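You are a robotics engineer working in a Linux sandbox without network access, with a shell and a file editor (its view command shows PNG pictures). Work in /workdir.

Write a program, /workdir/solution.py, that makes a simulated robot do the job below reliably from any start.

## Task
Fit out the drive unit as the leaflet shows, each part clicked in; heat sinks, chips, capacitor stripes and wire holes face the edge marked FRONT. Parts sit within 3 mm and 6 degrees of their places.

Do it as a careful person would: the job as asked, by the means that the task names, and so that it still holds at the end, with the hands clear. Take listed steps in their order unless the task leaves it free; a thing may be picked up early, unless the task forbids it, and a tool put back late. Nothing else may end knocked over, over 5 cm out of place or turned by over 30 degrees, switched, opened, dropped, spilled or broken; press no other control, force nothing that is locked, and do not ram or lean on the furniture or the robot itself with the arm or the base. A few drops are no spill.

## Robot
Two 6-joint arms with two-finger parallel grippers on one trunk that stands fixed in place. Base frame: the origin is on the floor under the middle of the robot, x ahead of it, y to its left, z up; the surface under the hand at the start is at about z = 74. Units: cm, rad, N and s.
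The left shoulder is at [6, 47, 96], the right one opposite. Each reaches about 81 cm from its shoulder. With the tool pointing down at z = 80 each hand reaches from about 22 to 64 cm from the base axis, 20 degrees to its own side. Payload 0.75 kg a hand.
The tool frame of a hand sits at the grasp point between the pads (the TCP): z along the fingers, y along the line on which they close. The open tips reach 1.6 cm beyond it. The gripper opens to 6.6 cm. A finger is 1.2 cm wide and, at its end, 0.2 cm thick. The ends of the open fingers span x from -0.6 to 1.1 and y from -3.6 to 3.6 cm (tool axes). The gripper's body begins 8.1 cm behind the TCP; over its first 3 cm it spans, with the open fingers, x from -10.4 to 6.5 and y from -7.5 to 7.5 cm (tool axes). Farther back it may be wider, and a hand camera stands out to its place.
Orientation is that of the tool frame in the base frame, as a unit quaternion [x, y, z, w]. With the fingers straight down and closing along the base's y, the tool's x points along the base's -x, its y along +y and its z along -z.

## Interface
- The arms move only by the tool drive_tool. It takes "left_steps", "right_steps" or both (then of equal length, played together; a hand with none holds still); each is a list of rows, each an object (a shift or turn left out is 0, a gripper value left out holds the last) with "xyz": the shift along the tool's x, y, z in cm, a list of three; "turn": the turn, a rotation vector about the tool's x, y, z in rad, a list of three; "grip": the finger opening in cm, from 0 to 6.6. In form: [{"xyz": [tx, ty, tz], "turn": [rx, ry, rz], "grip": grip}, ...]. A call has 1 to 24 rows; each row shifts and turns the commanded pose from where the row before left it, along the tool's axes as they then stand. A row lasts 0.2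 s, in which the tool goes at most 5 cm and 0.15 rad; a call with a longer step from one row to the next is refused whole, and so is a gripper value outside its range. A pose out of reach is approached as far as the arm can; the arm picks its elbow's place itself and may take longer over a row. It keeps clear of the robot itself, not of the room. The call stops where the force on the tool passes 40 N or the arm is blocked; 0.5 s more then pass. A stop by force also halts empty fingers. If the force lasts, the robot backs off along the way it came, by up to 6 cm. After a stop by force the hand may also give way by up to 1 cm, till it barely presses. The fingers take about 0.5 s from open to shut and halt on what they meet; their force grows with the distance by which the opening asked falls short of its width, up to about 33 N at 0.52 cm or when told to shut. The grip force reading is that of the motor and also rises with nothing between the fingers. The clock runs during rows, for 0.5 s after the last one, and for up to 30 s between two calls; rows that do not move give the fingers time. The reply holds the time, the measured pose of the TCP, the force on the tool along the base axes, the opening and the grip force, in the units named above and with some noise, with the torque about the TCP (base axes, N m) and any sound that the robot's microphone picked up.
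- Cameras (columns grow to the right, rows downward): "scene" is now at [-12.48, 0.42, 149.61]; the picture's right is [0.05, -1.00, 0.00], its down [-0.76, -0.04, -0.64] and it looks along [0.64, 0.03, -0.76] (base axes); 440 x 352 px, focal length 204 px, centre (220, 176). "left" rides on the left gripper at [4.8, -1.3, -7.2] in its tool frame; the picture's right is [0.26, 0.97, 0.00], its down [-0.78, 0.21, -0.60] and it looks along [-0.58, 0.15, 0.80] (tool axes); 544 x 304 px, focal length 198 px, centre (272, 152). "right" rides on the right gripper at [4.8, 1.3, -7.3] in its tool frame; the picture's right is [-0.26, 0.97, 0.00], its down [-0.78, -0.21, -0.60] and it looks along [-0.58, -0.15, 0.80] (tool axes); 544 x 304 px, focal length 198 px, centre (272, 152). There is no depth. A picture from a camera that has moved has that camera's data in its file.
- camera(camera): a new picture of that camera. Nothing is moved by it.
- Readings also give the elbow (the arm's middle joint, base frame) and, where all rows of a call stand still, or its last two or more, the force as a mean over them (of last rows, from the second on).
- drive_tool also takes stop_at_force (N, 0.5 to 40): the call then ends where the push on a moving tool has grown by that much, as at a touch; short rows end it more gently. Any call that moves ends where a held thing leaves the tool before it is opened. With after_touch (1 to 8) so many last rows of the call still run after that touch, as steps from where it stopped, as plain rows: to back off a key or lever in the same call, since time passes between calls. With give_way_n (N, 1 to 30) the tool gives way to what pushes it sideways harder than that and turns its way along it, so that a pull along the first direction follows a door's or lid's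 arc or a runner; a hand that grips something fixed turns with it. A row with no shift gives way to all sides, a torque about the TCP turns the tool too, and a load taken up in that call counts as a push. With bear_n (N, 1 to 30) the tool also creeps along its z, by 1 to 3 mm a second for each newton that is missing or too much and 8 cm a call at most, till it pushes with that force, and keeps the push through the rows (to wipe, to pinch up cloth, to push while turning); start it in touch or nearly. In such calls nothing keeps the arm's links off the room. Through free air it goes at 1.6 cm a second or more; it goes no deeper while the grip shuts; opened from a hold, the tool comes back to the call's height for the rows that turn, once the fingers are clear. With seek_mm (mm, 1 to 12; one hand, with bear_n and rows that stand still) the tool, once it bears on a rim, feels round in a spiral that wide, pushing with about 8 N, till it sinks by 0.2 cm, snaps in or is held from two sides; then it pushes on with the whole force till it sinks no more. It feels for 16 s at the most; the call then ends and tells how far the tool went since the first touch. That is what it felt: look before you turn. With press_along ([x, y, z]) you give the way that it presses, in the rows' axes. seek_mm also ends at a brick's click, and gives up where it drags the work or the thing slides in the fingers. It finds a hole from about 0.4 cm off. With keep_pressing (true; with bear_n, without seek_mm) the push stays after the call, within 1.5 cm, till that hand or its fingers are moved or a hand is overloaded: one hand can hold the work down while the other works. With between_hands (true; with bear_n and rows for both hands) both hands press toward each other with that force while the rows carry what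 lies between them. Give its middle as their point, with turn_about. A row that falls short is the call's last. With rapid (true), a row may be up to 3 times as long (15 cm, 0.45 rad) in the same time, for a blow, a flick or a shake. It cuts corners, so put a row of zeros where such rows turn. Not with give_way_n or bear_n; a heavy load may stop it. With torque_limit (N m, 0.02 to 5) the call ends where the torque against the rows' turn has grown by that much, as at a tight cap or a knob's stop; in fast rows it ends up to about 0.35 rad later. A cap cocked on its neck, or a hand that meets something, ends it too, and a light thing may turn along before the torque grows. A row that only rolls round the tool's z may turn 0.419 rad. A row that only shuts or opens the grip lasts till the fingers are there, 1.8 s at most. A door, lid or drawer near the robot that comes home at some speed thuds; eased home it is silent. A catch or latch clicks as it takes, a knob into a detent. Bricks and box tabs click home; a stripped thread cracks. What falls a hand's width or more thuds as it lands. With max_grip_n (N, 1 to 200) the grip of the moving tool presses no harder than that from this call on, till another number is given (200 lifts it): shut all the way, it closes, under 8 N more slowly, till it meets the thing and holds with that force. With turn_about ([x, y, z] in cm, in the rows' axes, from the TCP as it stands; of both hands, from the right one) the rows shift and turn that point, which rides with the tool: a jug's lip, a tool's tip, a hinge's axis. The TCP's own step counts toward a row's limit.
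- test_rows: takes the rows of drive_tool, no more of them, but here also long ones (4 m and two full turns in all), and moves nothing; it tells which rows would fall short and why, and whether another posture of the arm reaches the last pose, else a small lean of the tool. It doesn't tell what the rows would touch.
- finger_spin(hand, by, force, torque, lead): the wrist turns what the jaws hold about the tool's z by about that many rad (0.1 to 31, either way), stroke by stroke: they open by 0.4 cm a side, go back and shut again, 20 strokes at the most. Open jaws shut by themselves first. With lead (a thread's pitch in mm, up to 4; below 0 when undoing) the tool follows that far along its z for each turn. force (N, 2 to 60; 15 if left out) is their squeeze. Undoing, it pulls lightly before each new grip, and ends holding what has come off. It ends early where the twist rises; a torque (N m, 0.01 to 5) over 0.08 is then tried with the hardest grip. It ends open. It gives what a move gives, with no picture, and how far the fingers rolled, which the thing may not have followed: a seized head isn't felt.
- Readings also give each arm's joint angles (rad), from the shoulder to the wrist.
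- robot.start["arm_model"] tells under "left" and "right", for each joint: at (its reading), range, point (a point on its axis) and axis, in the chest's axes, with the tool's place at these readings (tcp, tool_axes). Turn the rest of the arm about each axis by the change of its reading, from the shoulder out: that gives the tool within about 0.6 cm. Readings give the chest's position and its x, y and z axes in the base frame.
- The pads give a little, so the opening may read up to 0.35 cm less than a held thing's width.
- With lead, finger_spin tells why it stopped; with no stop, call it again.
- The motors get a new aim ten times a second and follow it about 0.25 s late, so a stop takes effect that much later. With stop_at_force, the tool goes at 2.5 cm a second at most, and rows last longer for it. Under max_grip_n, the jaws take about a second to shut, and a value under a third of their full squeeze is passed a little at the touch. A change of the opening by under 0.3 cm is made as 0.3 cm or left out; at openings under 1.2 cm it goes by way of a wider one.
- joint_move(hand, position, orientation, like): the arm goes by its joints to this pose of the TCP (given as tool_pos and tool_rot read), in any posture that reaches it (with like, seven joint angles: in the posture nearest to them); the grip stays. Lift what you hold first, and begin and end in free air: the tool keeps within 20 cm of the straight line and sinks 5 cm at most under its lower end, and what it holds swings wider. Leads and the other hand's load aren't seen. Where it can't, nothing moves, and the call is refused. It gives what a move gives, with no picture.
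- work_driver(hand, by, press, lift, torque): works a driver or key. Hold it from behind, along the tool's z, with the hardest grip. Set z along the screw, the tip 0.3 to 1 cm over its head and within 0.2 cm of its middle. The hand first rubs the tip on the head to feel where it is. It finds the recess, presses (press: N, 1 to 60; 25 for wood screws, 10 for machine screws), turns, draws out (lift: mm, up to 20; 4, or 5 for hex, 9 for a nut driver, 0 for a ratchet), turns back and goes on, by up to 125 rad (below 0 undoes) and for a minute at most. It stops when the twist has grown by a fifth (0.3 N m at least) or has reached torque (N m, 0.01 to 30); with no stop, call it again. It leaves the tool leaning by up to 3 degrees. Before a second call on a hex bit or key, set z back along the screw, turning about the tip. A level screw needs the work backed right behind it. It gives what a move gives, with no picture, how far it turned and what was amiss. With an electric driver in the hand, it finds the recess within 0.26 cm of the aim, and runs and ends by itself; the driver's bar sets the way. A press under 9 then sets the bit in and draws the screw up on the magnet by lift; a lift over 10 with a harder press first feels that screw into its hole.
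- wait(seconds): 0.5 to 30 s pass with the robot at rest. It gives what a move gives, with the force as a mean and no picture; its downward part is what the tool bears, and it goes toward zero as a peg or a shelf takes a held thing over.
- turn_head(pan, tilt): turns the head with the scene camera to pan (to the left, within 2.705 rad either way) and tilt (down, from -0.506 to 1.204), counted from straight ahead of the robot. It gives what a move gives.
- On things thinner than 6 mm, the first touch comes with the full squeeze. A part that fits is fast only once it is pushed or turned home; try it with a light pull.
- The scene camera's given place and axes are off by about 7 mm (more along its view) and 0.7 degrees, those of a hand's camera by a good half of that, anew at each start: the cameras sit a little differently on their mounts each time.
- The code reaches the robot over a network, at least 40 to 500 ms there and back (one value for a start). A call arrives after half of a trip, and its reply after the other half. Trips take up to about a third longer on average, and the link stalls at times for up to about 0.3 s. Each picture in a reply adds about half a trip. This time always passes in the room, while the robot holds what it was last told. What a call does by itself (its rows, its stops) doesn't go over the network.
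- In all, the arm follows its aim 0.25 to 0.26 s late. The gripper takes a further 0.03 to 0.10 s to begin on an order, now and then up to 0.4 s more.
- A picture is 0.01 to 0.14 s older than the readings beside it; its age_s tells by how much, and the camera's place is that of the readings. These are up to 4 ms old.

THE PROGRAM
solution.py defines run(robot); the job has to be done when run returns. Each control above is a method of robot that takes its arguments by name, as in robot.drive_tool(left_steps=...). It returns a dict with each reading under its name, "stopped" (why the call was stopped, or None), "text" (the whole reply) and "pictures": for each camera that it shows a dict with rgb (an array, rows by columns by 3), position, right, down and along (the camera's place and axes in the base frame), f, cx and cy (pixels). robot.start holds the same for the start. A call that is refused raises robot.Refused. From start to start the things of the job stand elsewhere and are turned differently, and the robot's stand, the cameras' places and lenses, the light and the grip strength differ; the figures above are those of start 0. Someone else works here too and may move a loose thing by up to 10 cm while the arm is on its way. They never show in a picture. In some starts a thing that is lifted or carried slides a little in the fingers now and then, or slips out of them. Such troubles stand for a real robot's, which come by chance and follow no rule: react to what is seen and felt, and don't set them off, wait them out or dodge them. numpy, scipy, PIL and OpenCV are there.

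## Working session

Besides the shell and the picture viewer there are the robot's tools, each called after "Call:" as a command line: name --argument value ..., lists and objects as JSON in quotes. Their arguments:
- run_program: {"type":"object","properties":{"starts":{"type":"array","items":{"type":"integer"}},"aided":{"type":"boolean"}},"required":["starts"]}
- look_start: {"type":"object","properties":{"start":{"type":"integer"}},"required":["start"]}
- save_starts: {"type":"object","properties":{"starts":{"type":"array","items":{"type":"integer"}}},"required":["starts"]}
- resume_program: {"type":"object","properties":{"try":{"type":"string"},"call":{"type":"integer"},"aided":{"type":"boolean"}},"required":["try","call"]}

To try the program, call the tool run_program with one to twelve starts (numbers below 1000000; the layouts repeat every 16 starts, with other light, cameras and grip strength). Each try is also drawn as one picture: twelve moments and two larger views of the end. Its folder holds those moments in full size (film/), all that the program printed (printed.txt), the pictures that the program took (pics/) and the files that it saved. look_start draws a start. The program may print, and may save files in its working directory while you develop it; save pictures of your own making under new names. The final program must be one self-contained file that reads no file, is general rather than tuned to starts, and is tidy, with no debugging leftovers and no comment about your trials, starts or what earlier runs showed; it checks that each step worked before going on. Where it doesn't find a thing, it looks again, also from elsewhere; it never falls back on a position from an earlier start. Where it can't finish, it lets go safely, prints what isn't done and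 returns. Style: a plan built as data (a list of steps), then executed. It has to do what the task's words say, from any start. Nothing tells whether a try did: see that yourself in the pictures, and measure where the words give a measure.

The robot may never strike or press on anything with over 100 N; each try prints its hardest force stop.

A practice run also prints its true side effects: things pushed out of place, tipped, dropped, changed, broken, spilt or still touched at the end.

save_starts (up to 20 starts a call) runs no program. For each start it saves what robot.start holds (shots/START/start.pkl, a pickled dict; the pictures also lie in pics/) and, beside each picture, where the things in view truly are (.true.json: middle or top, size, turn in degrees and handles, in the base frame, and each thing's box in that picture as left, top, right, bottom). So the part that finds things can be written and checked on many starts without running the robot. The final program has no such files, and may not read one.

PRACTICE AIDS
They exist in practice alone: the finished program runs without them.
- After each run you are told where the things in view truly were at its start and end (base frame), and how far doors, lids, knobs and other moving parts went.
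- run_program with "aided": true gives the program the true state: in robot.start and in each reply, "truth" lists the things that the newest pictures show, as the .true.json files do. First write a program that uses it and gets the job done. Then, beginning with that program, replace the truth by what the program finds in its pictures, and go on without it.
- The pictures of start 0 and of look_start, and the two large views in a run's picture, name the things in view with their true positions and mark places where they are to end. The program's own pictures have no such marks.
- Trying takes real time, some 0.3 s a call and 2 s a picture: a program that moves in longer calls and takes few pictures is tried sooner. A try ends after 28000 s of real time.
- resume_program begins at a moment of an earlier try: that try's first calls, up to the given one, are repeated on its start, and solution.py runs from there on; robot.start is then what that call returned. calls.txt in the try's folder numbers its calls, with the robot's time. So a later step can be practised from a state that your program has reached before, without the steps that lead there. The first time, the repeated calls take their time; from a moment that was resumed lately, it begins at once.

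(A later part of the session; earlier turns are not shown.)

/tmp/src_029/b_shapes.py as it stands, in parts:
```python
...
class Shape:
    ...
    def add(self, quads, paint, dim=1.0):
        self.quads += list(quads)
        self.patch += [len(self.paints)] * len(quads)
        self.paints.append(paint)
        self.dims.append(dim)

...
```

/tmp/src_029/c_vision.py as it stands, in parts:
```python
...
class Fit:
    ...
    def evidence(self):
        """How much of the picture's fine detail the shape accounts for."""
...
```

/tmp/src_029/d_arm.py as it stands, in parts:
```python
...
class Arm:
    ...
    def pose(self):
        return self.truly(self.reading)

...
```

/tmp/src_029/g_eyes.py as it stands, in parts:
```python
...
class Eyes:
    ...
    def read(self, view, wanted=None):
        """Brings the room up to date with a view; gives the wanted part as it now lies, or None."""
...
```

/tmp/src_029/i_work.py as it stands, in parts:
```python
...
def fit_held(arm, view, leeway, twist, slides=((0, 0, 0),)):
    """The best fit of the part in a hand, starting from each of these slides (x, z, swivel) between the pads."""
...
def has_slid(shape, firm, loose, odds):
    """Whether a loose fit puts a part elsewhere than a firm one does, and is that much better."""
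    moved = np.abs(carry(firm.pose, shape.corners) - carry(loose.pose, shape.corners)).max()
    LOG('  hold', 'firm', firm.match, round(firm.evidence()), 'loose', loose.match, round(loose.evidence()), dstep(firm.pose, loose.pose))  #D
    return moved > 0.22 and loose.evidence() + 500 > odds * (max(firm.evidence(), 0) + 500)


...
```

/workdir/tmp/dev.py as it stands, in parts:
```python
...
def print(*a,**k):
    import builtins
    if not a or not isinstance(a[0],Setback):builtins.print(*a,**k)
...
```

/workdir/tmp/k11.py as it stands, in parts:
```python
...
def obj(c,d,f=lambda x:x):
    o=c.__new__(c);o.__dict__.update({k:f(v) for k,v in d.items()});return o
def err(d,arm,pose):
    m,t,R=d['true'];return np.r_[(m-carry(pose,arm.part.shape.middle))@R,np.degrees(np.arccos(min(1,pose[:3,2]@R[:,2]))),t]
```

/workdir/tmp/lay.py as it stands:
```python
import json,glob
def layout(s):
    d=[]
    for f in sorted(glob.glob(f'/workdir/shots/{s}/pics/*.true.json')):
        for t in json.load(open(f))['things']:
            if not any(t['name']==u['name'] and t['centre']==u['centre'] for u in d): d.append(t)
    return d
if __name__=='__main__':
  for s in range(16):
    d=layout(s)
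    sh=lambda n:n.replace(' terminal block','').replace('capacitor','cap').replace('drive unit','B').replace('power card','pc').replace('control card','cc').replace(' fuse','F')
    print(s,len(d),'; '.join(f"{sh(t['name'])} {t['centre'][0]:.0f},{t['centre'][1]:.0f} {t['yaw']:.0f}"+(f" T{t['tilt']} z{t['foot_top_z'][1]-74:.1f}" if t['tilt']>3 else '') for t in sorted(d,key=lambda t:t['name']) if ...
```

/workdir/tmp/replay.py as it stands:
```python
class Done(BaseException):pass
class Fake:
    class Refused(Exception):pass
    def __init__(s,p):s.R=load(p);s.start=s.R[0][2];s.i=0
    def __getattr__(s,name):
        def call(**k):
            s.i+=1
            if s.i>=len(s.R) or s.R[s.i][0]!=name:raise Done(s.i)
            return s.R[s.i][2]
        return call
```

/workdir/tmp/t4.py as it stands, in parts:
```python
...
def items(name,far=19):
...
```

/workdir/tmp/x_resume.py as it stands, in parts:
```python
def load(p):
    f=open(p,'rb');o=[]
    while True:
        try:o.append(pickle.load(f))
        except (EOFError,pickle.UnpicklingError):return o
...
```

```bash
cd /workdir && cat src/h_plan.py
```

```text
# ---------------------------------------------------------------- choosing grips and routes

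# Tool poses in a part's frame, the widths that the fingers meet and what speaks against each grip.
Grips = namedtuple('Grips', 'poses widths costs')
# The skew is the turn that the shutting fingers give the part.
Pick = namedtuple('Pick', 'cost part arm skew grip')
SET_DOWN, HAND_OVER = 2.5, 3.0
ROUND = ('capacitor', 'choke')
# A board with a socket beyond the easy reach of both arms is drawn nearer, by so much at most.
EASY_REACH, MOST_TOW = 69.0, 3.6


def some(grips, which):
    return Grips(*(field[which] for field in grips))


def alone(grip):
    return Grips(*(np.array([field]) for field in grip))


def pinches_of(kind):
    """Where a part can be pinched: the line on which the fingers close, the point, the width and a cost."""
    (x, y, z), middle = kind.shape.high - kind.shape.low, kind.shape.middle
    if kind.sort == 'card':
        return [(Y, (0, middle[1], 3.9), y, 0), (X, (0, 0, 4.0), x, 2.5), (X, (0, 0, 2.8), x, 2.7), (Z, (0, 0, z / 2), z, 3)] + [
            (Y, (side * 1.6, middle[1], height), y, cost) for side in (-1, 1) for height, cost in ((3.9, 0.8), (2.8, 1.9))]
    if kind.sort == 'relay':
        return [(X, (0, 0, 2.5), x, 0), (Y, (0, 0, 2.5), y, 0.1), (X, (0, 0, 1.4), x, 0.5), (Y, (0, 0, 1.4), y, 0.5)]
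    if kind.sort == 'capacitor':
        return [(rot_z(a * DEG) @ X, (0, 0, 2.6), x, 0) for a in range(0, 180, 15)] + [(X, (0, 0, 1.1), x, 1), (Z, middle, z, 1)]
    if kind.sort == 'choke':
        return [(rot_z(a * DEG) @ X, (0, 0, 1.75), 2.7, 0.5 * (a % 90 > 0)) for a in np.arange(0, 180, 22.5)] + [(Z, middle, z, 2)]
    if kind.sort == 'fuse':
        return [(Y, (0, 0, 2.45), y, 0), (X, (0, 0, 2.25), x, 0.3), (X, (0, 0, 1.6), x, 1.2), (X, (0, 0, 2.85), x, 1.2),
                (Z, (0.8, 0, z / 2), z, 3.5), (Z, (-0.8, 0, z / 2), z, 3.5)]
    return [(Y, (0, 0, 1.8), y, 0), (X, (0, 0, 1.8), x, 0.1), (Z, middle, z, 1)]


def grips_for(pinches, shallow=False, every=7.5):
    """The grips at these pinches from all sides; shallow ones take only the very tips of the fingers."""
    grips = []
    for (line, point, width, cost), angle, flip in itertools.product(pinches, np.arange(0, 360, every) * DEG, (1, -1)):
        along = rot_of(line * angle) @ (X if line[2] else -Z)
        rot = np.c_[np.cross(flip * line, along), flip * line, along]
        for depth in (0.5, 0.2, -0.05) if shallow else (0.5, -0.05) if cost > 2 else (0.5,):
            grips.append((pose_of(point + depth * along - rot @ TIP, rot), width, cost + 4.5 * (0.5 - depth) ** 2))
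    return Grips(*map(np.array, zip(*grips)))


@lru_cache(None)
def grips_of(name):
    return grips_for(pinches_of(KINDS[name]), KINDS[name].sort == 'fuse')


def stands_round(part):
    """Whether a part is round and upright, so that the shutting fingers do not turn it."""
    return part.kind.sort in ROUND and part.pose[2, 2] > 0.9


def scant_grips(part):
    """More grips on a part as it lies, also with the very tips of the fingers, and as high up as its sides are even."""
    up, spins = part.pose[2, :3], (-7, 0, 7) if stands_round(part) else (0,)
    top = (part.shape.corners @ up).max() - 0.65 if stands_round(part) or part.kind.sort not in ROUND else -np.inf
    return grips_for([(rot_z(spin * DEG) @ line, point + up * max(top - up @ point, 0), width, cost) for spin in spins
                      for line, point, width, cost in pinches_of(part.kind) if abs(line @ up) < 0.5], True, 3.75)


def backed_off(poses, by=BACK_OFF):
    """Tool poses drawn back halfway between along the fingers and straight up."""
    way = Z - poses[..., :3, 2]
    return poses_of(poses[..., :3, 3] + by * way / (norm(way, axis=-1, keepdims=True) + 1e-9), poses[..., :3, :3])


def opening(widths, spare):
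    return np.minimum(widths + spare, OPEN)


def squeeze(room, least, enough, most):
    """A cost that grows up to most as the room shrinks from enough to least, and is endless below that."""
    return np.where(room < least, np.inf, most * ((enough - room) / (enough - least)).clip(0) ** 2)


def inverses(poses):
    rots = np.swapaxes(poses[..., :3, :3], -1, -2)
    return poses_of(-(rots @ poses[..., :3, 3:])[..., 0], rots)


def finger_gaps(poses, widths, others):
    """How far fingers at these poses and widths stay from those of a hand at the origin, as both open and shut."""
    gaps = []
    for spare in (0, 1.2):
        x, y, z, _ = placed(poses, hand_balls(1, widths + spare, TIPS)).T
        back, out = 1.6 - z, np.abs(y) - others / 2
        sides = [-back, x - 0.735 - 0.22 * back, -0.215 - 0.333 * back - x, out - 0.75 - 0.403 * back, -out]
        gaps.append(np.max(sides, 0).min(0, initial=np.inf))
    return np.minimum(*gaps)


def sharing_costs(side, givers, takers):
    """What speaks against two hands holding a part at once, for each pair of grips."""
    costs = np.full((len(givers.poses), len(takers.poses)), np.inf, 'f')
    bodies = placed(takers.poses, hand_balls(-side, 0, BODY))
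    for row, pose, width in zip(costs, givers.poses, givers.widths):
        room = gap_between(bodies, placed(pose, hand_balls(side, 0, BODY)))
        able = np.flatnonzero((room > 1) & (takers.poses[:, :3, 2] @ pose[:3, 2] < 0.45))
        relative, widths = inverse(pose) @ takers.poses[able], takers.widths[able]
        tips = np.minimum(finger_gaps(relative, widths, width), finger_gaps(inverses(relative), width, widths))
        row[able] = squeeze(room[able], 1, 4, 1) + squeeze(tips, 0.3, 0.9, 3)
    return costs


class Planner:
    """Finds the cheapest way for a part into its socket: directly, by setting it down or by handing it over."""

    def __init__(self, body, step, whim=0.0):
        self.body, self.room, self.kind = body, body.room, KINDS[step.part]
        grips = grips_of(step.part)
        self.grips = grips._replace(costs=grips.costs + whim * body.chance.random(len(grips.costs)))
        self.seats = self.room.board @ seat_of(step) @ twins_of(self.kind)
        self.boxes, self.tables, self.trim = self.room.boxes(), {}, 0.0

    @cached_property
    def rests(self):
        """Poses in which the part can be set down on a free spot."""
        grid = np.array([(x, y, TABLE + 1, 0) for x in range(29, 56, 2) for y in range(-40, 41, 2)])
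        grid = grid[clearance([box for box in self.boxes if box is not BENCH], grid[:, None], 5) > 4.2, :3]
        spots = np.unique(cdist([(32, 0), (46, 0), (32, 14), (32, -14), (36, 30)], grid[:, :2]).argmin(1))
        shape, sort = self.kind.shape, self.kind.sort
        faces = [FACES[2], FACES[4]] if sort in ('card', 'fuse') else FACES[:1] if sort == 'capacitor' else [FACES[0], FACES[2], FACES[3]]
        rots = [rot_z(yaw * DEG) @ face for face in faces for yaw in range(0, 360, 30)]
        return np.array([pose_of((*spot[:2], TABLE - ((shape.quads - shape.middle) @ rot[2]).min()) - rot @ shape.middle, rot)
                         for spot in grid[spots] for rot in rots])

    def stances(self, arm, grips, places, boxes, lean, which=np.s_[:], trim=0.0):
        """What speaks against each grip (columns) on the part in each place (rows); trim cuts the gripper's margin."""
        poses = (places[:, None] @ grips.poses).reshape(-1, 4, 4)
        costs = np.full(len(poses), np.inf)
        able = np.flatnonzero(poses[:, 2, 2] < -0.2)
        able = able[slack(arm.joints_for(poses[able])) > -0.012 * trim]
        poses, widths = poses[able], grips.widths[able % len(grips.widths)]
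        way = np.array([poses, backed_off(poses, 2), backed_off(poses), pose_of(LIFT * Z) @ poses])
        joints = arm.joints_for(way)
        hands = placed(way, hand_balls(arm.side, opening(widths, 0.7), which))
        hands[:, :, BODY, 3] -= trim
        low = hands[0, :, :, 2] - hands[0, :, :, 3] - TABLE
        things = [box for box in boxes if box is not BENCH]
        costs[able] = (lean * np.arccos(-poses[:, 2, 2].clip(-1)) ** 2 + 0.4 * poses[:, 2, :3] @ arm.mount[:3, 2] + 0.4
                       + squeeze(slack(joints).min(0), -0.03, 0.2, 1) + squeeze(-np.ptp(joints, axis=0).max(-1), -1, -0.4, 1)
                       + squeeze(low.min(1), 0.05, 0.3, 0.5) + squeeze(low[:, BODY].min(1), 0, 2, 0.7)
                       + squeeze(clearance(things, hands, 0.7).min(0), -0.35, 0.7, 5)
                       + squeeze(clearance(boxes, link_balls(arm, joints[0]), 1.5), 0, 1.5, 1))
        for snag in self.room.snags:
            alike = (poses[:, :3, :3] * snag[:3, :3]).sum((1, 2)) - 2.5
            costs[able] += 3 * alike.clip(0) * (norm((poses - snag)[:, :3, 3], axis=1) < 2.5)
        return costs.reshape(len(places), -1)

    def options(self, arm, grips, changes):
        """Per grip the costs of finishing by way of each seat, each rest and each grip of the other hand."""
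        cameras = (grips.poses @ arm.mount)[:, :3, 3]
        hidden = 2 * foot_hidden(self.kind.shape, cameras) ** 2
        if self.kind.sort == 'capacitor':
            hidden = 2 * hidden + 2.5 * stripe_hidden(cameras)
        tables = [(self.stances(arm, grips, self.seats, self.boxes, 2.5) + hidden).T]
        if changes:
            again = np.min([(self.resting(hand, self.grips) + self.finishing(hand, changes - 1)).min(1) for hand in self.body.arms], 0)
            tables.append(SET_DOWN + self.resting(arm, grips).T + again + 10 * (self.kind.sort == 'card'))
            later = self.finishing(self.body.other(arm), changes - 1)
            best = np.argsort(later)[:min(np.isfinite(later).sum(), 160)]
            tables.append(np.full((len(grips.poses), len(later)), np.inf))
            tables[2][:, best] = HAND_OVER + later[best] + sharing_costs(-arm.side, some(self.grips, best), grips).T
        return [table + grips.costs[:, None] for table in tables]

    def resting(self, arm, grips):
        if grips is not self.grips or arm not in self.tables:
            costs = self.stances(arm, grips, self.rests, self.boxes, 1.0, np.s_[:17])
            return self.tables.setdefault(arm, costs) if grips is self.grips else costs
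        return self.tables[arm]

    def finishing(self, arm, changes):
        if (arm, changes) not in self.tables:
            self.tables[arm, changes] = np.hstack(self.options(arm, self.grips, changes)).min(1)
        return self.tables[arm, changes]

    def picking(self, part, arm, pose, grips):
        return self.stances(arm, grips, pose[None], self.room.boxes(part), 1.0, trim=self.trim)[0]

    def pick_cost(self, part, arm, pose, grip):
        return self.picking(part, arm, pose, alone(grip))[0]

    def picks(self, part, grips, skews):
        """For each arm and each skew, what speaks against each grip on a part."""
        return [(part, arm, skew, self.picking(part, arm, part.turned(skew), grips) + 2 * (skew != 0) + 10 * abs(skew))
                for arm in self.body.arms for skew in ([0] if stands_round(part) else skews)]

    def plain_pick(self, parts, skews=(0,)):
        """The pick from which the way to the socket is cheapest."""
        picks = [pick for part in parts for pick in self.picks(part, self.grips, skews)]
        if len(skews) == 1 and min(costs.min() for *_, costs in picks) > 3.5:
            return self.plain_pick(parts, np.arange(-36, 37, 9) * DEG)
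        for changes, enough in enumerate((4, 9, 14, np.inf)):
            totals = np.array([costs + self.finishing(arm, changes) for _, arm, _, costs in picks])
            if totals.min() < enough:
                which, grip = np.unravel_index(totals.argmin(), totals.shape)
                LOG(' plan', changes, totals.min(), 'pick', picks[which][3][grip], 'skew', picks[which][2] / DEG, picks[which][1].name, gname(self.grips, grip))  #D
                return Pick(picks[which][3][grip], *picks[which][:3], some(self.grips, grip))
        return Pick(np.inf, None, None, None, None)

    def scant_picks(self, part):
        """Picks for a part that is hard to get at; they need only get it to a free spot."""
        grips = scant_grips(part)
        for *pick, costs in self.picks(part, grips, np.arange(-36, 37, 6) * DEG):
            yield Pick((costs + grips.costs).min() + 2, *pick, some(grips, (costs + grips.costs).argmin()))

    def best_pick(self, parts):
        pick = self.plain_pick(parts)
        for trim, enough in ((0, 5), (0.7, np.inf), (1.4, np.inf)):
            if pick.cost >= enough:
                self.trim = trim
                pick = min(pick, *itertools.chain(*map(self.scant_picks, parts)), key=lambda pick: pick.cost)
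                LOG(' scant', trim, pick.cost, 'pick', pick.cost, 'skew', pick.skew and pick.skew / DEG, pick.arm and (pick.arm.name, gname(pick.grip)))  #D
        if np.isinf(pick.cost):
            for part in parts:
                part.hopeless = True
            raise Setback(f'no hand gets at the {parts[0].name}')
        return pick

    def best_move(self, arm):
        """What to do with the part in a hand: 'seat' or 'rest' with its pose there, or 'pass' with that and a grip."""
        grip = Grips(inverse(arm.hold), arm.gap + 0.1, 0)
        for changes, enough in enumerate((3.5, 8.5, 13.5, np.inf)):
            costs = np.hstack(self.options(arm, alone(grip), changes))[0]
            for i in np.argsort(costs)[:12]:
                if costs[i] >= enough:
                    break
                LOG(' move', changes, costs[i], i)  #D
                if i < len(self.seats):
                    return 'seat', inverse(self.room.board) @ self.seats[i]
                i -= len(self.seats)
                if i < len(self.rests):
                    return 'rest', self.rests[i]
                taken = some(self.grips, i - len(self.rests))
                pose = self.meeting(arm, grip, taken)
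                if pose is not None:
                    return 'pass', pose, taken
        return 'rest', self.any_rest(arm)

    def tow_shift(self, towed):
        """The shift that brings the empty sockets within easy reach, given the shift so far; or None."""
        room, shoulders = self.room, [arm.shoulder[:2] for arm in self.body.arms]
        sockets = carry(room.board, [(step.x, step.y, 0) for step in PLAN if step not in room.filled])
        things = [box for part in room.parts for box in boxes_of(part.kind, part.pose) if room.off_board(part.middle) > 0]
        tray = [] if room.tray is None else [box_of(room.tray, TRAY.low, TRAY.high)]
        plate = np.array([(x, y, 0.4, 0) for x in np.linspace(-14, 14, 21) for y in np.linspace(-9.7, 9.7, 15)])

        def reach(shift):
            return cdist((sockets + shift)[:, :2], shoulders).min(1).max()

        def cost(shift):
            balls = placed(shifted(room.board, shift), plate)
            return (max(reach(shift), EASY_REACH - 2.5) + 0.1 * norm(shift)
                    - 0.4 * clearance(things, balls, 1.5) - 5 * clearance(tray, balls, 0.7))

        shifts = [rot_z(angle * DEG) @ X * share * MOST_TOW - towed for angle in range(0, 360, 10) for share in (0.7, 1)]
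        shift = min(shifts, key=cost) if reach(0) > EASY_REACH else None
        return shift if shift is not None and reach(shift) < reach(0) - 1.2 else None

    def best_tow(self, shift):
        """The arm, and the grip on an empty socket, by which to shift the board."""
        sockets = [(step, KINDS[step.part].socket) for step in PLAN if step not in self.room.filled]
        grips = grips_for([(line, (step.x, step.y, socket.top - 0.3), width, 2 * (3.9 - socket.top))
                           for step, socket in sockets for line, width in zip((X, Y), socket.outer) if width < 4])
        lever = np.abs(grips.poses[:, :3, 3] @ self.room.board[:3, :3].T @ np.cross(shift, Z)) / norm(shift)
        costs = np.array([self.stances(arm, grips, self.room.board[None], self.boxes, 2.5)[0] for arm in self.body.arms])
        which, grip = np.unravel_index((costs + grips.costs + 0.7 * lever).argmin(), costs.shape)
        LOG(' tow', shift, which, costs[which, grip], lever[grip], gname(grips, grip))  #D
        return self.body.arms[which], some(grips, grip)

    def any_rest(self, arm):
        """A pose in which the held part touches the mat at a free spot, with the fingers pointing down."""
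        spot = min(self.rests[:, :3, 3], key=lambda spot: abs(norm(spot[:2] - arm.shoulder[:2]) - 42))
        pose = pose_of(spot, DOWN @ arm.hold[:3, :3])
        return shifted(pose, (TABLE - carry(pose, self.kind.shape.quads)[..., 2].min()) * Z)

    def meeting(self, giver, given, taken):
        """A pose of the part in which both hands reach their grips, or None."""
        chance, taker, count = self.body.chance, self.body.other(giver), 9000
        poses = poses_of(chance.uniform((26, -24, 81), (50, 24, 96), (count, 3)), Rotation.from_quat(chance.normal(size=(count, 4))).as_matrix())
        for spread in (1, 0.4, 0):
            costs = np.zeros(len(poses))
            for arm, grip, back in ((giver, given, 0), (taker, taken, 0), (giver, given, BACK_OFF), (taker, taken, BACK_OFF)):
                hands = poses @ grip.poses @ pose_of(-back * Z)
                joints = arm.joints_for(hands)
                able = slack(joints) > 0.05
                poses, hands, joints = poses[able], hands[able], joints[able]
                balls = np.concatenate([placed(hands, hand_balls(arm.side, 3, np.s_[:17])), link_balls(arm, joints)], 1)
                costs = (costs[able] + squeeze(slack(joints), 0, 0.4, 1) + 0.03 * (joints[:, [3, 5]] ** 2).sum(1)
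                         + squeeze(clearance(self.boxes + [CLUTTER], balls, 4), 2, 4, 0.5))
            middles = poses[:, :3, :3] @ self.kind.shape.middle + poses[:, :3, 3]
            costs += (0.05 * (middles[:, 2] - TABLE) + 0.06 * (30 - middles[:, 0]).clip(0)
                      + 0.2 * (4 - self.room.off_board(middles)).clip(0, 6)
                      + squeeze(clearance(self.boxes + [CLUTTER], placed(poses, part_balls(self.kind.shape))), 2, 3, 0.5))
            if not np.isfinite(costs).any():
                return None
            best = poses[np.argsort(costs)[:10]]
            nudges = chance.normal(0, spread, (80, 1, 6)) * (np.arange(80) > 0)[:, None, None]
            poses = (best @ poses_of(3 * nudges[..., :3], Rotation.from_rotvec(0.2 * nudges[:, 0, 3:]).as_matrix()[:, None])).reshape(-1, 4, 4)
        LOG(' meeting', costs.min(), best[0][:3, 3])  #D
        return best[0]
```

```bash
cd /workdir && cat tmp/k11.py | head -30; cat > tmp/k16.py <<'EOF'
exec(open('/workdir/tmp/k11.py').read())
E=[]
for d in D:
    if d['what']=='hold' and d['true'] and d['name']=='control card' and d['true'][1]<=4:
        arm,v=obj(Arm,d['arm'],thaw),obj(View,d['view']);f=fit_held(arm,v,.4,.4);e=err(d,arm,f.pose)
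        up=arm.pose[2,:3]
        g=fit_held(arm, v, 4, 4, [(-up[0] * by, -up[2] * by, 0) for by in (0, 0.35, 0.7, 1.05)])
        h=fit_held(arm,v,4,.5,itertools.product(np.linspace(-1,1,5),np.linspace(-1,1,5),[0]));e3=err(d,arm,h.pose)
        k=fit_held(arm,v,4,4,itertools.product(np.linspace(-1,1,5),np.linspace(-1,1,5),[0]));e4=err(d,arm,k.pose)
        s=[has_slid(arm.part.shape,f,x,1.1) for x in (g,h,k)]
        E.append([abs(e[0])>.4]+s)
        if any(E[-1]):print(d['run'],d['n'],e[[0,2]],round(f.evidence()),np.array(s)*1,'|',e3[[0,2]],round(h.evidence()),e4[[0,2]],round(k.evidence()))
E=np.array(E);print(len(E),E[E[:,0]].sum(0),E[~E[:,0]].sum(0))
EOF
time python3 tmp/k16.py | tail -50
```

```text
exec(open('/workdir/tmp/lib.py').read())
quiet()
D=pickle.load(open('/tmp/cards.pkl','rb'))
def obj(c,d,f=lambda x:x):
    o=c.__new__(c);o.__dict__.update({k:f(v) for k,v in d.items()});return o
def err(d,arm,pose):
    m,t,R=d['true'];return np.r_[(m-carry(pose,arm.part.shape.middle))@R,np.degrees(np.arccos(min(1,pose[:3,2]@R[:,2]))),t]
022_start66 249 [-0.1  -0.55] 1480 [0 1 1] | [0.17 0.08] 1783 [-0.1  -0.22] 1694
022_start66 251 [-0.1  -0.54] 1382 [1 1 1] | [0.1  0.05] 1575 [-0.14 -0.15] 1590
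027_start86 227 [0.01 0.01] 2355 [1 1 1] | [ 0.01 -0.04] 2895 [ 0.01 -0.04] 2901
029_start117 229 [-0.98 -0.24] 2208 [0 1 0] | [0.14 0.14] 2857 [-0.15  0.15] 2415
029_start117 232 [-1.04 -0.24] 2102 [0 0 1] | [-0.12 -0.29] 2360 [-0.44 -0.17] 2368
029_start121 261 [ 0.11 -0.09] 1046 [0 0 1] | [0.23 0.28] 1179 [0.33 0.41] 1201
83 [2 0 1 1] [0 2 3 4]
real	1m1.609s
user	1m0.388s
sys	0m1.041s
```

```bash
cd /workdir && for s in 113 115 120 123; do echo == $s; grep -n -B14 "SETBACK the capacitor did not click" runs/029_start$s/log.txt | grep -E "press|SEEN|over" | cut -c1-200 | tail -7; done
```

```text
== 113
431-376 514   press [0.   0.08 0.65] load 2.6 2.6 0.22
432-377 515   press [0.   0.08 0.66] load 4.17 4.4 0.22
433-378 516   press [-0.01  0.06  0.67] load 6.1 6.1 0.3
434-379 517   press [-0.02  0.05  0.68] load 7.1 7.1 0.45
435-380 518   press [-0.01  0.06  0.68] load 8.8 8.8 0.45
436-381 519   press [-0.01  0.05  0.68] load 11.88 12.4 0.45
437-383 520   SEEN capacitor False [ 0.18  0.3   1.15 -0.12  0.04  0.26] lean 30.19 [('true', array([ 0.03, -0.14,  1.4 ]), 1.0, 0)]
== 115
434-369 544   press [-0.06  0.02  0.73] load 1.81 1.9 0.04
435-370 545   press [-0.05  0.04  0.71] load 3.06 6.2 0.22
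436-371 546   press [-0.05  0.02  0.71] load 4.45 6.2 0.22
437-372 547   press [-0.02  0.03  0.7 ] load 6.28 8.6 0.3
438-373 548   press [-0.05  0.02  0.71] load 8.5 8.5 0.45
439-374 549   press [-0.04  0.01  0.7 ] load 11.27 11.7 0.45
440-376 550   SEEN capacitor False [-0.02  0.04  0.74  0.27  0.57 -0.83] lean 36.41 [('true', array([-0.09, -0.36,  0.8 ]), -1.0, 5)]
== 120
641-596 858   press [ 0.04 -0.08  0.69] load 1.55 1.9 0.22
642-597 858   press [ 0.03 -0.04  0.68] load 3.05 5.7 0.22
643-598 859   press [0.03 0.01 0.69] load 4.5 4.5 0.22
644-599 861   press [0.   0.03 0.68] load 5.8 5.8 0.3
645-600 862   press [-0.03  0.01  0.66] load 8.83 12.7 0.45
646-601 863   press [-0.04  0.01  0.66] load 12.02 12.3 0.45
647-603 864   SEEN capacitor False [-0.    0.04  0.65  0.19 -0.05 -0.63] lean 29.93 [('true', array([-0.13, -0.45,  0.8 ]), 0.0, 2)]
== 123
436-353 492   press [0.1  0.09 0.68] load 1.52 6.1 0.22
437-354 493   press [0.04 0.04 0.69] load 3.07 6.7 0.22
438-355 494   press [-0.07 -0.11  0.71] load 4.64 4.7 0.22
439-356 495   press [-0.09 -0.13  0.71] load 4.7 4.7 0.3
440-357 496   press [-0.08 -0.13  0.7 ] load 6.61 8.2 0.3
441-358 497   press [-0.08 -0.12  0.7 ] load 9.56 12.9 0.45
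442-360 498   SEEN capacitor False [-0.02  0.04  1.11  0.34  0.65  0.06] lean 29.05 [('true', array([-0.16, -0.4 ,  1.2 ]), -2.0, 3)]
```

```bash
cd /workdir && cat src/g_eyes.py
```

```text
# ---------------------------------------------------------------- looking

# How far a hand's true pose strays from its calibrated one.
STRAY = np.diag(np.repeat((0.06, 0.25 * DEG), 3) ** 2)


class Eyes:
    """Takes pictures, and learns the place of the board and the errors of the arms from them."""

    def __init__(self, body):
        self.body, self.robot, self.room = body, body.robot, body.room
        self.state = np.zeros(33)
        self.doubt = np.diag(np.r_[ARM_SPREADS, ARM_SPREADS, 0, 0, 0] ** 2)
        self.scene, self.hints, self.lost = None, [], []

    def view(self, arm, offer=False):
        """A picture by a hand's camera; the other arm counts as in the way unless it offers a part."""
        SNAP(self)  #D
        view = View(self.robot.camera(camera=arm.name)['pictures'][arm.name])
        view.arm, view.reading = arm, arm.reading
        return self.set_up(view, offer)

    def set_up(self, view, offer=False):
        arm = view.arm
        view.pose = arm.truly(view.reading) @ arm.mount
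        view.free = 1 - grow(arm.fingers(view), 2)
        return view if offer else view.without(self.outline(view, self.body.other(arm)))

    def outline(self, view, arm):
        """The pixels that an arm covers in a view from elsewhere."""
        camera = inverse(view.pose)
        faces, _ = view.draw(carry(camera @ arm.pose, hand_shape(arm.gap, 11, arm.part, arm.hold).quads))
        mask = grow(np.float32(faces > 0), 3)
        for *middle, radius in placed(camera, np.vstack([placed(arm.pose, hand_balls(arm.side, 0, BODY)), link_balls(arm, arm.joints)])):
            if middle[2] > radius:
                cv2.circle(mask, view.pixels(np.array(middle)).astype(int).tolist(), int(view.f * radius / middle[2]), 1, -1)
        return mask

    def adopt(self, state):
        self.state = state
        self.body.arms[0].errors, self.body.arms[1].errors = state[:15], state[15:30]
        self.room.board = pose_of((*state[30:32], TABLE), rot_z(state[32]))

    def put_board(self, pose):
        self.adopt(np.r_[self.state[:30], pose[:2, 3], np.arctan2(pose[1, 0], pose[0, 0])])
        self.doubt[30:] = self.doubt[:, 30:] = 0
        self.doubt[30:, 30:] = np.diag((2, 2, 0.04)) ** 2

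    def board_from(self, view, state):
        errors = state[:15] if view.arm.side > 0 else state[15:30]
        return inverse(view.arm.truly(view.reading, errors) @ view.arm.mount) @ pose_of((*state[30:32], TABLE), rot_z(state[32]))

    def linearised(self, view, state):
        pose = self.board_from(view, state)
        slopes = np.array([step_between(pose, self.board_from(view, state + d)) for d in 1e-4 * np.eye(33)]).T / 1e-4
        lever = adjoint(inverse(view.arm.mount @ pose))
        return pose, slopes, slopes @ self.doubt @ slopes.T + lever @ STRAY @ lever.T

    def without_cards(self, view, board):
        """A view of the board at a pose without the fitted cards, which lean a little in their slots."""
        quads = [quads_of(box) for step in self.room.filled if KINDS[step.part].sort == 'card'
                 for box in boxes_of(KINDS[step.part], board @ seat_of(step))]
        return view.without(grow(view.draw(np.vstack(quads))[1], 2) > 0) if quads else view

    def sight_board(self, view, surprise=60):
        """The board's pose as this view has it, or None; a pose that is no surprise goes into the calibration."""
        shape, arm, clear = board_shape(self.room.filled), view.arm, view
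        if arm.part:
            clear = view.without(view.draw(carry(inverse(arm.mount) @ arm.hold, arm.part.shape.quads))[0] > 0)
        self.doubt[30:, 30:] += np.diag((0.02, 0.02, 0.001)) ** 2
        expected, slopes, doubt = self.linearised(view, self.state)
        prior, starts = np.linalg.inv(doubt), [expected]
        if np.trace(doubt[:3, :3]) > 0.2:
            shifts = itertools.product((-4, -2, 0, 2, 4) if self.doubt[30, 30] > 2 else (0,), repeat=2)
            slid = [slide(clear, shape, expected @ pose_of((x, y, 0)), 4, 45, (-0.06, 0, 0.06)) for x, y in shifts]
            starts += [pose for _, pose in sorted(slid, key=lambda each: -each[0])[:4]]
        fits = (Fit(self.without_cards(clear, start), shape, start, (4, 4, 2, 2, 1, 1), prior, expected) for start in starts)
        fit = max(fits, key=Fit.evidence)
        miss = step_between(expected, fit.pose)
        LOG('  board', fit.match, miss @ prior @ miss, dstep(expected, fit.pose)); view.fit = fit  #D
        if fit.match < 0.45 or miss @ prior @ miss > surprise:
            return None
        if miss @ prior @ miss > 60:
            return view.pose @ fit.pose
        state = self.state
        for _ in range(2):
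            expected, slopes, doubt = self.linearised(view, state)
            miss = step_between(expected, fit.pose) + slopes @ (state - self.state)
            state = self.state + self.doubt @ slopes.T @ np.linalg.solve(doubt, miss)
        noise = np.linalg.inv(fit.info + 1e-3 * np.eye(6))
        self.doubt -= self.doubt @ slopes.T @ np.linalg.solve(doubt + noise, slopes @ self.doubt)
        self.adopt(state)
        view.pose = view.arm.truly(view.reading) @ view.arm.mount
        return view.pose @ fit.pose

    def overview(self):
        """The scene camera's picture, with the arms out of the way."""
        for arm in self.body.arms:
            self.body.park(arm)
        view = View(self.robot.camera(camera='scene')['pictures']['scene'])
        view.pose = view.pose if self.scene is None else self.scene
        for arm in self.body.arms:
            view = view.without(self.outline(view, arm))
        return Scan(view, self.room)

    def find_board(self):
        """The board's pose as the scene camera has it; the head turns if it is not in sight."""
        for pan, tilt in ((0, 0.9), (0.35, 0.95), (-0.35, 0.95), (0, 0.9)):
            scan = self.overview()
            pose = scan.slab(board_shape(self.room.filled), ('pcb', 'leaf'), PCB, 1, self.room.board)
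            if pose is not None:
                self.put_board(pose)
                return scan, pose
            self.body.note(self.robot.turn_head(pan=pan, tilt=tilt))
            self.scene = None
        raise Setback('the drive unit is not in sight')

    def keep_board(self, view):
        """The board's pose in a view that ought to show it well; it is sought anew if it has been moved."""
        pose = self.sight_board(view)
        if pose is None:
            self.put_board(self.room.board)
            pose = self.sight_board(view, 200)
        if pose is None:
            self.body.glide(view.arm, shifted(view.arm.pose, 4 * Z))
            self.find_board()
            raise Setback('the drive unit is not where it was')
        return pose

    def calibrate(self, arm):
        """Looks at the board from several sides; tells whether it was seen."""
        away = self.room.board[:3, 3] - arm.shoulder
        heading, reach = rot_z(np.arctan2(away[1], away[0])), min(norm(away[:2]), 56)
        views = [self.view(arm)]
        for spin, tilt, short, height in ((0, 10, 0, 92), (70, 0, 3, 86), (-70, 15, 2, 87)):
            rot = heading @ rot_y(-tilt * DEG) @ rot_z(spin * DEG) @ DOWN
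            for back in range(short, 30, 3):
                pose = pose_of(arm.shoulder * (1, 1, 0) + heading @ (reach - back, 0, height), rot)
                if self.body.room_for(arm, arm.joints_for(pose), OPEN, self.room.boxes()).min() > 2.9:
                    break
            self.body.travel(arm, pose, OPEN)
            views.append(self.view(arm))
        arm.find_mount(views)
        seen = [self.sight_board(self.set_up(view)) is not None for view in views[1:]]
        self.body.park(arm)
        return sum(seen) > 1

    def get_bearings(self):
        """Finds board, leaflet and tray, and calibrates the arms and the scene camera on the board."""
        for arm in self.body.arms:
            scan, board = self.find_board()
            self.room.leaflet = scan.leaflet()
            if not self.calibrate(arm):
                raise Setback(f'the {arm.name} camera does not make out the drive unit')
        camera = scan.view.pose[:3, 3]
        a, b = (carry(pose, PCB * Z) - camera for pose in (board, self.room.board))
        self.scene = scan.view.pose = pose_of(camera, rot_of(np.cross(a, b) / norm(a) / norm(b)) @ scan.view.pose[:3, :3])
        self.room.leaflet, self.room.tray = scan.leaflet(), scan.slab(TRAY, ('black',), 1.3, 2)

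    def sight_tray(self, view):
        fit = Fit(view, TRAY, inverse(view.pose) @ self.room.tray, (4, 4, 2, 2), belief(np.eye(3), (0.5, 0.5, 0.3), 0.012))
        LOG('  tray', fit.match, dstep(self.room.tray, view.pose @ fit.pose))  #D
        if fit.match > 0.55:
            self.room.tray = level(view.pose @ fit.pose)

    def read(self, view, wanted=None):
        """Brings the room up to date with a view; gives the wanted part as it now lies, or None."""
        room = self.room
        for shape, pose, sight in ((board_shape(room.filled), room.board, self.sight_board), (TRAY, room.tray, self.sight_tray)):
            if pose is not None and ((view.draw(carry(inverse(view.pose) @ pose, shape.quads))[0] > 0) * view.free).mean() > 0.07:
                sight(view)
        scan = Scan(view, room)
        if wanted:
            too_many = self.listed() - self.needed()
            room.parts = [part for part in room.parts if part is not wanted and (
                part.name not in too_many or norm(part.middle - wanted.middle) > 6.5)]
            self.follow_neighbours(scan, wanted.middle)
            scan.expect()
            pixel = view.pixels(carry(inverse(view.pose), wanted.middle))
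            old = wanted  #D
            wanted = scan.recognise({rival.name for rival in wanted.rivals}, pixel, wanted)
            LOG('  wanted', wanted and (wanted.name, round(wanted.match, 2), round(float(wanted.gain), 1), dstep(old.pose, wanted.pose), len(wanted.rivals)))  #D
            if wanted:
                room.add(wanted)
        scan.expect()
        LOG('  gone', [part.name for part in room.parts if part is not wanted and scan.lacks(part)])  #D
        room.parts = [part for part in room.parts if part is wanted or not scan.lacks(part)]
        if room.tray is not None:
            self.read_slots(scan, room.tray)
        for blob in scan.blobs():
            self.explain(scan, blob)
        SAVE('read', overlay(view, room.shape(), inverse(view.pose)))  #D
        return wanted

    def follow_neighbours(self, scan, place):
        """Corrects the places of the parts round a place."""
        for part in [part for part in self.room.parts if norm(part.middle - place) < 6.5]:
            self.room.parts.remove(part)
            scan.expect()
            seen = scan.follow(part)
            if seen.score and seen.match > 0.7 and norm(seen.middle - part.middle) < 1.5:
                for rival, shift in itertools.product(part.rivals, [(seen.middle - part.middle) * (1, 1, 0)]):
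                    rival.pose = shifted(rival.pose, shift)
            self.room.parts.append(part)

    def read_slots(self, scan, tray):
        """Lists the cards that stand in the tray, which also tell which way round it lies."""
        for quarter, (name, x, y) in itertools.product(range(4), SLOTS):
            turned = tray @ pose_of(rot=rot_z(quarter * np.pi / 2))
            card = self.room.lying(name, turned @ pose_of((x, y, SLOT_FLOOR)))
            near = norm(card.middle - scan.view.pose[:3, 3]) < 24
            if name in self.missing() and near and not self.known(card.middle) and len(scan.shown(card)[0]) > 500:
                card = scan.refine(card, reach=14)
                LOG('  slot', name, quarter, card.middle, card.match, card.gain)  #D
                if card.score and card.match > 0.75:
                    card.rivals, card.looks, self.room.tray = [card], 1, turned
                    self.room.add(card)

    def explain(self, scan, blob):
        """Lists the part that a spot shows, or keeps the spot for a nearer look."""
        sight, missing = blob.place - scan.view.pose[:3, 3], self.missing()
        on_board = self.room.off_board(blob.place) < 0
        names = [name for name in blob.names if name in missing or not on_board]
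        if not names or self.known(blob.place) or norm(sight) > 45:
            return
        if blob.whole and norm(sight) < 24 and sight[2] < -0.65 * norm(sight):
            part = scan.recognise(names, blob.pixel)
            LOG('  blob', blob.place, part and (part.name, part.middle, 'up', part.pose[2, :3], round(part.match, 2), round(float(part.gain), 1), len(part.rivals)))  #D
            if part and (self.known(part.middle) or part.name not in missing and self.near_alike(part)):
                return
            if part and (part.match > 0.7 + 0.05 * on_board and part.gain > 1.4 or part.name in missing and not on_board):
                self.room.add(part)
                scan.expect()
                return
        self.hints.append((norm(sight) + 10 * on_board, blob))

    def known(self, place):
        """Whether a known part, loose or fitted, lies at a place."""
        room = self.room
        things = [(part.shape, part.pose) for part in room.parts]
        things += [(KINDS[step.part].shape, room.board @ seat_of(step)) for step in room.filled]
        return any(distances(box_of(pose, shape.low, shape.high), place) < 0.4 for shape, pose in things)

    def near_alike(self, part):
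        return any(other.kind.paint == part.kind.paint and norm(other.middle - part.middle) < 4 for other in self.room.parts)

    def needed(self):
        return Counter(step.part for step in PLAN if step not in self.room.filled)

    def listed(self):
        return Counter(part.name for part in self.room.parts + [arm.part for arm in self.body.arms] if part and not part.hopeless)

    def missing(self):
        return self.needed() - self.listed()

    def look_at(self, place, unlike=()):
        """A near view of a place by a free hand, or None."""
        body = self.body
        for distance, arm in itertools.product((10, 15, 20), sorted(body.arms, key=lambda arm: -arm.side * place[1])):
            if norm(body.other(arm).pose[:3, 3] - place) < 30:
                body.park(body.other(arm))
            pose = body.viewpoint(arm, place, distance, unlike)
            if pose is not None:
                body.travel(arm, pose, OPEN)
                return self.view(arm)
        return None

    def places(self, names, thorough):
        """Where to look for parts of these names, the likeliest places first."""
        def hinted(within, most):
            for _ in range(most):
                hints = [hint for hint in self.hints if hint[0] < within and not self.known(hint[1].place)
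                         and set(hint[1].names) & set(self.missing()) & names]
                if hints:
                    place = min(hints, key=lambda hint: hint[0])[1].place
                    self.hints = [hint for hint in self.hints if norm(hint[1].place - place) > 3]
                    yield place

        yield from self.lost
        yield from hinted(34, 3)
        blobs = sorted(self.overview().blobs(afar=True), key=lambda blob: (not names & set(blob.names), -blob.place[1]))
        yield from (blob.place for blob in blobs if self.room.off_board(blob.place) > 0 and abs(blob.place[1]) < 57)
        yield from hinted(45 if thorough else 24, 8)
        yield from (np.array([x, 44 * side, TABLE + 1.5]) for side in (1, -1) for x in (34, 48))
        yield from hinted(45 if thorough else 24, 4)
        if thorough:
            over = carry(self.room.board, list(itertools.product((-9, 0, 9), (-5, 5), [PCB + 1])))
            for place in itertools.chain(over, ((x, y, TABLE + 1.5) for y in range(48, -49, -16) for x in (24, 40, 56, 72))):
                yield np.array(place)
                yield from hinted(34, 2)

    def search(self, name=None):
        """Looks round for all parts that are still to be fitted, or everywhere for one of a name."""
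        def found():
            return any(part.name == name and not part.hopeless for part in self.room.parts) if name else not self.missing()

        if name and not found():
            # The part may have been taken for another of its colour.
            self.room.parts = [part for part in self.room.parts if part.name == name or part.kind.paint != KINDS[name].paint]
        looks = []
        for place in self.places({name} if name else set(KINDS), bool(name)) if self.lost or not found() else ():
            sights = [sight for spot, sight in looks if norm(spot - place) < 3]
            if len(sights) < 2 and not self.known(place):
                LOG(' look at', place, len(sights))  #D
                view = self.look_at(place, sights)
                if view:
                    looks.append((place, place - view.pose[:3, 3]))
                    self.read(view)
            if found():
                break
        self.lost = []
        for part in [part for part in self.room.parts if part.name == name and not found()]:
            self.make_sure(part)

    def find_popped(self, place):
        """Lists as loose again the part near a place that sits worst in its socket, unless all sit well."""
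        misfits = []
        for step in self.room.filled:
            seated = Part(step.part, self.room.board @ seat_of(step), belief(np.eye(3), 0.5, 0.15))
            view = norm((seated.middle - place)[:2]) < 10 and self.look_at(seated.middle)
            if view and self.sight_board(view) is not None:
                scan = Scan(view, copy(self.room))
                scan.room.mark(step, False)
                scan.expect()
                seen = scan.refine(seated, reach=24)
                misfits.append((norm(seen.middle - seated.middle) if seen.score else 0.45, step))
                LOG('  popped?', misfits[-1], seen.match, dstep(seated.pose, seen.pose))  #D
        off, step = max(misfits, default=(0, None))
        if off > 0.35:
            self.room.mark(step, False)
            self.lost.append(self.room.put(step.part, self.room.board @ seat_of(step)).middle)

    def make_sure(self, part):
        """Looks at a part from more sides while it might lie another way than is thought."""
        sights = []
        while part in self.room.parts and (len(part.rivals) > 1 or part.hopeless) and len(sights) < 3:
            LOG(' make sure', part.name, [round(float(r.score / part.score), 2) for r in part.rivals])  #D
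            view = self.look_at(part.middle, sights)
            if not view:
                break
            sights.append(part.middle - view.pose[:3, 3])
            seen = self.read(view, part)
            if not seen and part.looks > 1 and not part.hopeless:
                self.room.parts = [other for other in self.room.parts if norm(other.middle - part.middle) > 1] + [part]
            part = seen or part
```

```bash
cd /workdir && grep -c "edge-on" src/i_work.py; for s in 112 113 114 115 116 117 118 119 120 121 122 123; do grep -E "SEEN capacitor" runs/029_start$s/log.txt | sed "s/^/$s /" | cut -c1-170; done
```

```text
0
112 397 566   SEEN capacitor True [ 0.05  0.05 -0.05  0.25  0.15  0.02] lean 7.49 [('true', array([-0.03, -0.24,  0.1 ]), 1.0, 0)]
112 428 611   SEEN capacitor True [ 0.07 -0.03 -0.07 -0.22 -0.21 -0.3 ] lean 22.91 [('true', array([-0.  , -0.13,  0.1 ]), 2.0, 0)]
113 330 448   SEEN capacitor True [ 0.04  0.06 -0.02  0.19 -0.01  0.04] lean 14.95 [('true', array([-0.08, -0.23,  0.1 ]), 0.0, 0)]
113 383 520   SEEN capacitor False [ 0.18  0.3   1.15 -0.12  0.04  0.26] lean 30.19 [('true', array([ 0.03, -0.14,  1.4 ]), 1.0, 0)]
113 415 561   SEEN capacitor True [ 0.08  0.05 -0.11  0.27 -0.13 -0.41] lean 30.3 [('true', array([ 0.02, -0.34,  0.1 ]), 0.0, 3)]
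114 399 639   SEEN capacitor True [-0.01  0.03 -0.   -0.13 -0.63  0.02] lean 6.55 [('true', array([ 0. , -0.2,  0.1]), 1.0, 0)]
114 435 688   SEEN capacitor True [ 0.03 -0.02 -0.11 -0.13 -0.09 -0.13] lean 0.04 [('true', array([ 0. , -0.2,  0.1]), 0.0, 0)]
115 344 506   SEEN capacitor True [ 0.06  0.11 -0.02  0.21  0.01 -0.02] lean 29.19 [('true', array([-0.01, -0.16,  0.1 ]), 1.0, 0)]
115 376 550   SEEN capacitor False [-0.02  0.04  0.74  0.27  0.57 -0.83] lean 36.41 [('true', array([-0.09, -0.36,  0.8 ]), -1.0, 5)]
115 405 592   SEEN capacitor True [ 0.06  0.19  0.02  0.39 -0.23 -0.28] lean 39.09 [('true', array([-0.  , -0.16,  0.1 ]), -1.0, 0)]
116 420 645   SEEN capacitor True [-0.   -0.07 -0.07 -0.41 -0.55  0.  ] lean 0.3 [('true', array([ 0.02, -0.23,  0.1 ]), -1.0, 0)]
116 457 694   SEEN capacitor True [-0.02 -0.07 -0.22 -0.16 -0.46 -0.13] lean 0.57 [('true', array([ 0.03, -0.24,  0.1 ]), -1.0, 0)]
117 524 730   SEEN capacitor True [ 0.1   0.03 -0.13 -0.1  -0.16 -0.02] lean 0.27 [('true', array([ 0.1, -0.2,  0.1]), 0.0, 0)]
117 555 768   SEEN capacitor True [-0.04  0.01 -0.05 -0.62 -0.15 -0.04] lean 1.1 [('true', array([ 0.1, -0.3,  0.1]), 0.0, 0)]
118 540 930   SEEN capacitor True [ 0.03  0.07  0.03  0.4  -0.39  0.28] lean 0.63 [('true', array([-0.01, -0.12,  0.1 ]), 1.0, 0)]
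118 574 979   SEEN capacitor True [-0.1   0.01 -0.14  0.28  0.22 -0.33] lean 0.55 [('true', array([ 0.03, -0.23,  0.1 ]), 0.0, 1)]
119 317 428   SEEN capacitor True [ 0.07  0.09 -0.03  0.16 -0.67  0.66] lean 0.64 [('true', array([-0.06, -0.18,  0.1 ]), 1.0, 0)]
119 344 463   SEEN capacitor True [ 0.05  0.02 -0.07 -0.19 -0.51  0.46] lean 0.42 [('true', array([-0.06, -0.18,  0.1 ]), 1.0, 0)]
120 572 823   SEEN capacitor True [-0.08 -0.04 -0.16 -0.42  0.37  0.16] lean 7.29 [('true', array([ 0.08, -0.26,  0.1 ]), 0.0, 0)]
120 603 864   SEEN capacitor False [-0.    0.04  0.65  0.19 -0.05 -0.63] lean 29.93 [('true', array([-0.13, -0.45,  0.8 ]), 0.0, 2)]
120 631 900   SEEN capacitor True [ 0.15  0.14 -0.14  0.44 -0.31 -0.88] lean 32.48 [('true', array([-0.02, -0.36,  0.1 ]), 0.0, 2)]
121 414 655   SEEN capacitor True [-0.04  0.09 -0.02  0.08 -0.43 -0.19] lean 14.54 [('true', array([ 0.02, -0.23,  0.1 ]), 0.0, 0)]
121 451 704   SEEN capacitor True [ 0.01  0.02 -0.03 -0.22 -0.05 -0.47] lean 6.74 [('true', array([ 0.03, -0.24,  0.1 ]), -1.0, 0)]
122 367 549   SEEN capacitor True [ 0.04  0.04 -0.1  -0.35 -0.54 -0.24] lean 0.74 [('true', array([-0.05, -0.2 ,  0.1 ]), -1.0, 0)]
122 398 593   SEEN capacitor True [-0.04 -0.12 -0.07 -0.33 -0.5   0.16] lean 23.18 [('true', array([ 0.03, -0.29,  0.1 ]), 0.0, 0)]
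123 328 458   SEEN capacitor True [-0.08  0.01 -0.15  0.13  0.04  0.25] lean 13.17 [('true', array([-0.02, -0.27,  0.1 ]), 1.0, 0)]
123 360 498   SEEN capacitor False [-0.02  0.04  1.11  0.34  0.65  0.06] lean 29.05 [('true', array([-0.16, -0.4 ,  1.2 ]), -2.0, 3)]
123 409 569   SEEN capacitor True [-0.07 -0.02 -0.09  0.5  -0.04 -0.4 ] lean 0.99 [('true', array([-0.04, -0.24,  0.1 ]), -1.0, 0)]
```

```bash
cd /workdir && cat tmp/sub.py; cat tmp/lib.py; cat tmp/sb.sh; cat tmp/ck.py
```

```text
def sub(p,*pairs):
    s=open('/workdir/'+p).read()
    for a,b in pairs:
        assert a in s,(p,a)
        s=s.replace(a,b)
    open('/workdir/'+p,'w').write(s)

def between(path,a,b,new):
    s=open(path).read();i=s.index(a);j=s.index(b,i) if b else len(s);open(path,'w').write(s[:i]+new+s[j:])
import os;os.environ["OMP_NUM_THREADS"]=os.environ["OPENBLAS_NUM_THREADS"]="1"
import sys,glob,pickle,time,json,os
sys.path.insert(0,'/workdir/tmp')
for _f in sorted(glob.glob('/workdir/src/[a-z]_*.py')): exec(compile(open(_f).read(),_f,'exec'))
exec(open('/workdir/tmp/dev.py').read())
from mont import mont
from lay import layout
def survey(s):
    d=pickle.load(open(f'/workdir/runs/010_start{s}/survey.pkl','rb'));V=[]
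    for x in d['views']:
        v=View.__new__(View);v.__dict__.update(x);v.free=v.free.astype('f');V.append(v)
    return d['board'],d['tray'],V
SUR=(96,98,99,101,102,107,108,109,110,111)
def load(p):
    f=open(p if p.endswith('.pkl') else f'/workdir/runs/{p}/rec.pkl','rb');o=[]
    while True:
        try:o.append(pickle.load(f))
        except (EOFError,pickle.UnpicklingError):return o
def jac(a,q):
    return np.array([np.r_[(a.links(q+d)[2][:3,3]-a.links(q)[2][:3,3]),vector_of(a.links(q+d)[2][:3,:3]@a.links(q)[2][:3,:3].T)] for d in 1e-5*np.eye(6)]).T/1e-5
def thaw(t):
    if t[0]=='Part':
        d={k:thaw(v) for k,v in t[1].items()};p=Part(d['name'],d['pose'],d['info']);p.__dict__.update(d)
        for r in t[2]:
            q=p
            if r:q=Part(*r[:3]);q.score=r[3]
            p.rivals.append(q)
        return p
    if t[0] in('Box','Step'):return globals()[t[0]](*t[1])
    if t[0] in('list','tuple'):return (list if t[0]=='list' else tuple)(thaw(x) for x in t[1])
    return t[1]
exec(open('/workdir/tmp/replay.py').read())
_C={}
def runof(run):
    if run not in _C:_C.clear();_C[run]=(Fake(run),dict(load(f'/workdir/runs/{run}/snap.pkl')))
    return _C[run]
class _N:n=0;t=0;truth=[]
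def restore(run,call):
    """state just before camera call number `call`"""
    global REC
    fake,S=runof(run);fake.i=call-1;F=Fitter(fake);REC=_N();REC.n=call;REC.truth=fake.R[call][2].get('truth',[])
    for o,d in zip((F.eyes,F.body,F.room,*F.body.arms),S[call-1]):o.__dict__.update({k:thaw(v) for k,v in d.items()})
    F.arm=F.body.arms[fake.R[call][1]['camera']=='right']
    return F
def quiet(show=False):
    global LOG,SAVE,SNAP
    SAVE=SNAP=lambda *a:None
    LOG=(lambda *a:print(*[round(float(x),2) if isinstance(x,(float,np.floating)) else x for x in a])) if show else SAVE
for r in runs/$1_*; do echo == $r; grep -E "SETBACK|END|HIGHER|<<" $r/log.txt | grep -v -E "snap|<< \['stopped" | sed 's/SETBACK //' | cut -c1-110 | uniq -f2 -c | awk '{$3="";print}' | tr '\n' ';'; echo; done
# true seat check from aided logs
import sys,glob,re
for d in sorted(glob.glob(f'/workdir/runs/{sys.argv[1]}_start*')):
    L=[l for l in open(d+'/log.txt') if 'SEEN' in l and 'True' in l];bad=[];w=0
    for l in L:
        m=re.findall(r"'true', array\(\[(.*?)\]\), (?:np.float64\()?([-\d.]+)\)?, (\d+)\)",l)
        if not m:continue
        z=float(m[0][0].split(',')[2]);y,t=float(m[0][1]),int(m[0][2]);w=max(w,abs(y),t)
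        if abs(z-.1)>.17 or abs(y)>4 or t>4:bad.append(' '.join(l.split()[:5])+str(m[0]))
    print(d[-12:],len(L),'worst deg',w,bad)
```

```bash
cd /workdir && python3 - <<'EOF'
import json,glob
seen=set()
for f in sorted(glob.glob('shots/*/pics/*.true.json')):
    d=json.load(open(f))
    for t in (d if isinstance(d,list) else d.get('things',[])):
        if 'capacitor' in t['name'] and len(seen)<6 and str(t.get('size')) not in seen:
            seen.add(str(t.get('size')));print(f,t)
EOF
grep -h -E "SEEN (choke|relay)" runs/029_*/log.txt | python3 -c "
import sys,re,numpy as np
D={}
for l in sys.stdin:
    m=re.findall(r'array\(\[(.*?)\]\)',l)
    if m and 'True' in l:D.setdefault(l.split()[3],[]).append([float(x) for x in m[0].split(',')])
for k,v in D.items():print(k,np.mean(v,0),np.std(v,0))"
```

```text
shots/0/pics/000_left.true.json {'name': 'capacitor', 'centre': [43.1, -25.4, 76.0], 'size': [2.5, 2.5, 4.0], 'yaw': 152.0, 'tilt': 0, 'foot_top_z': [74.0, 78.0]}
relay [-0.00444444 -0.195       0.02777778] [0.04380794 0.06247222 0.04479032]
choke [ 0.00416667 -0.22458333  0.1       ] [3.76294063e-02 5.25181847e-02 2.77555756e-17]
```

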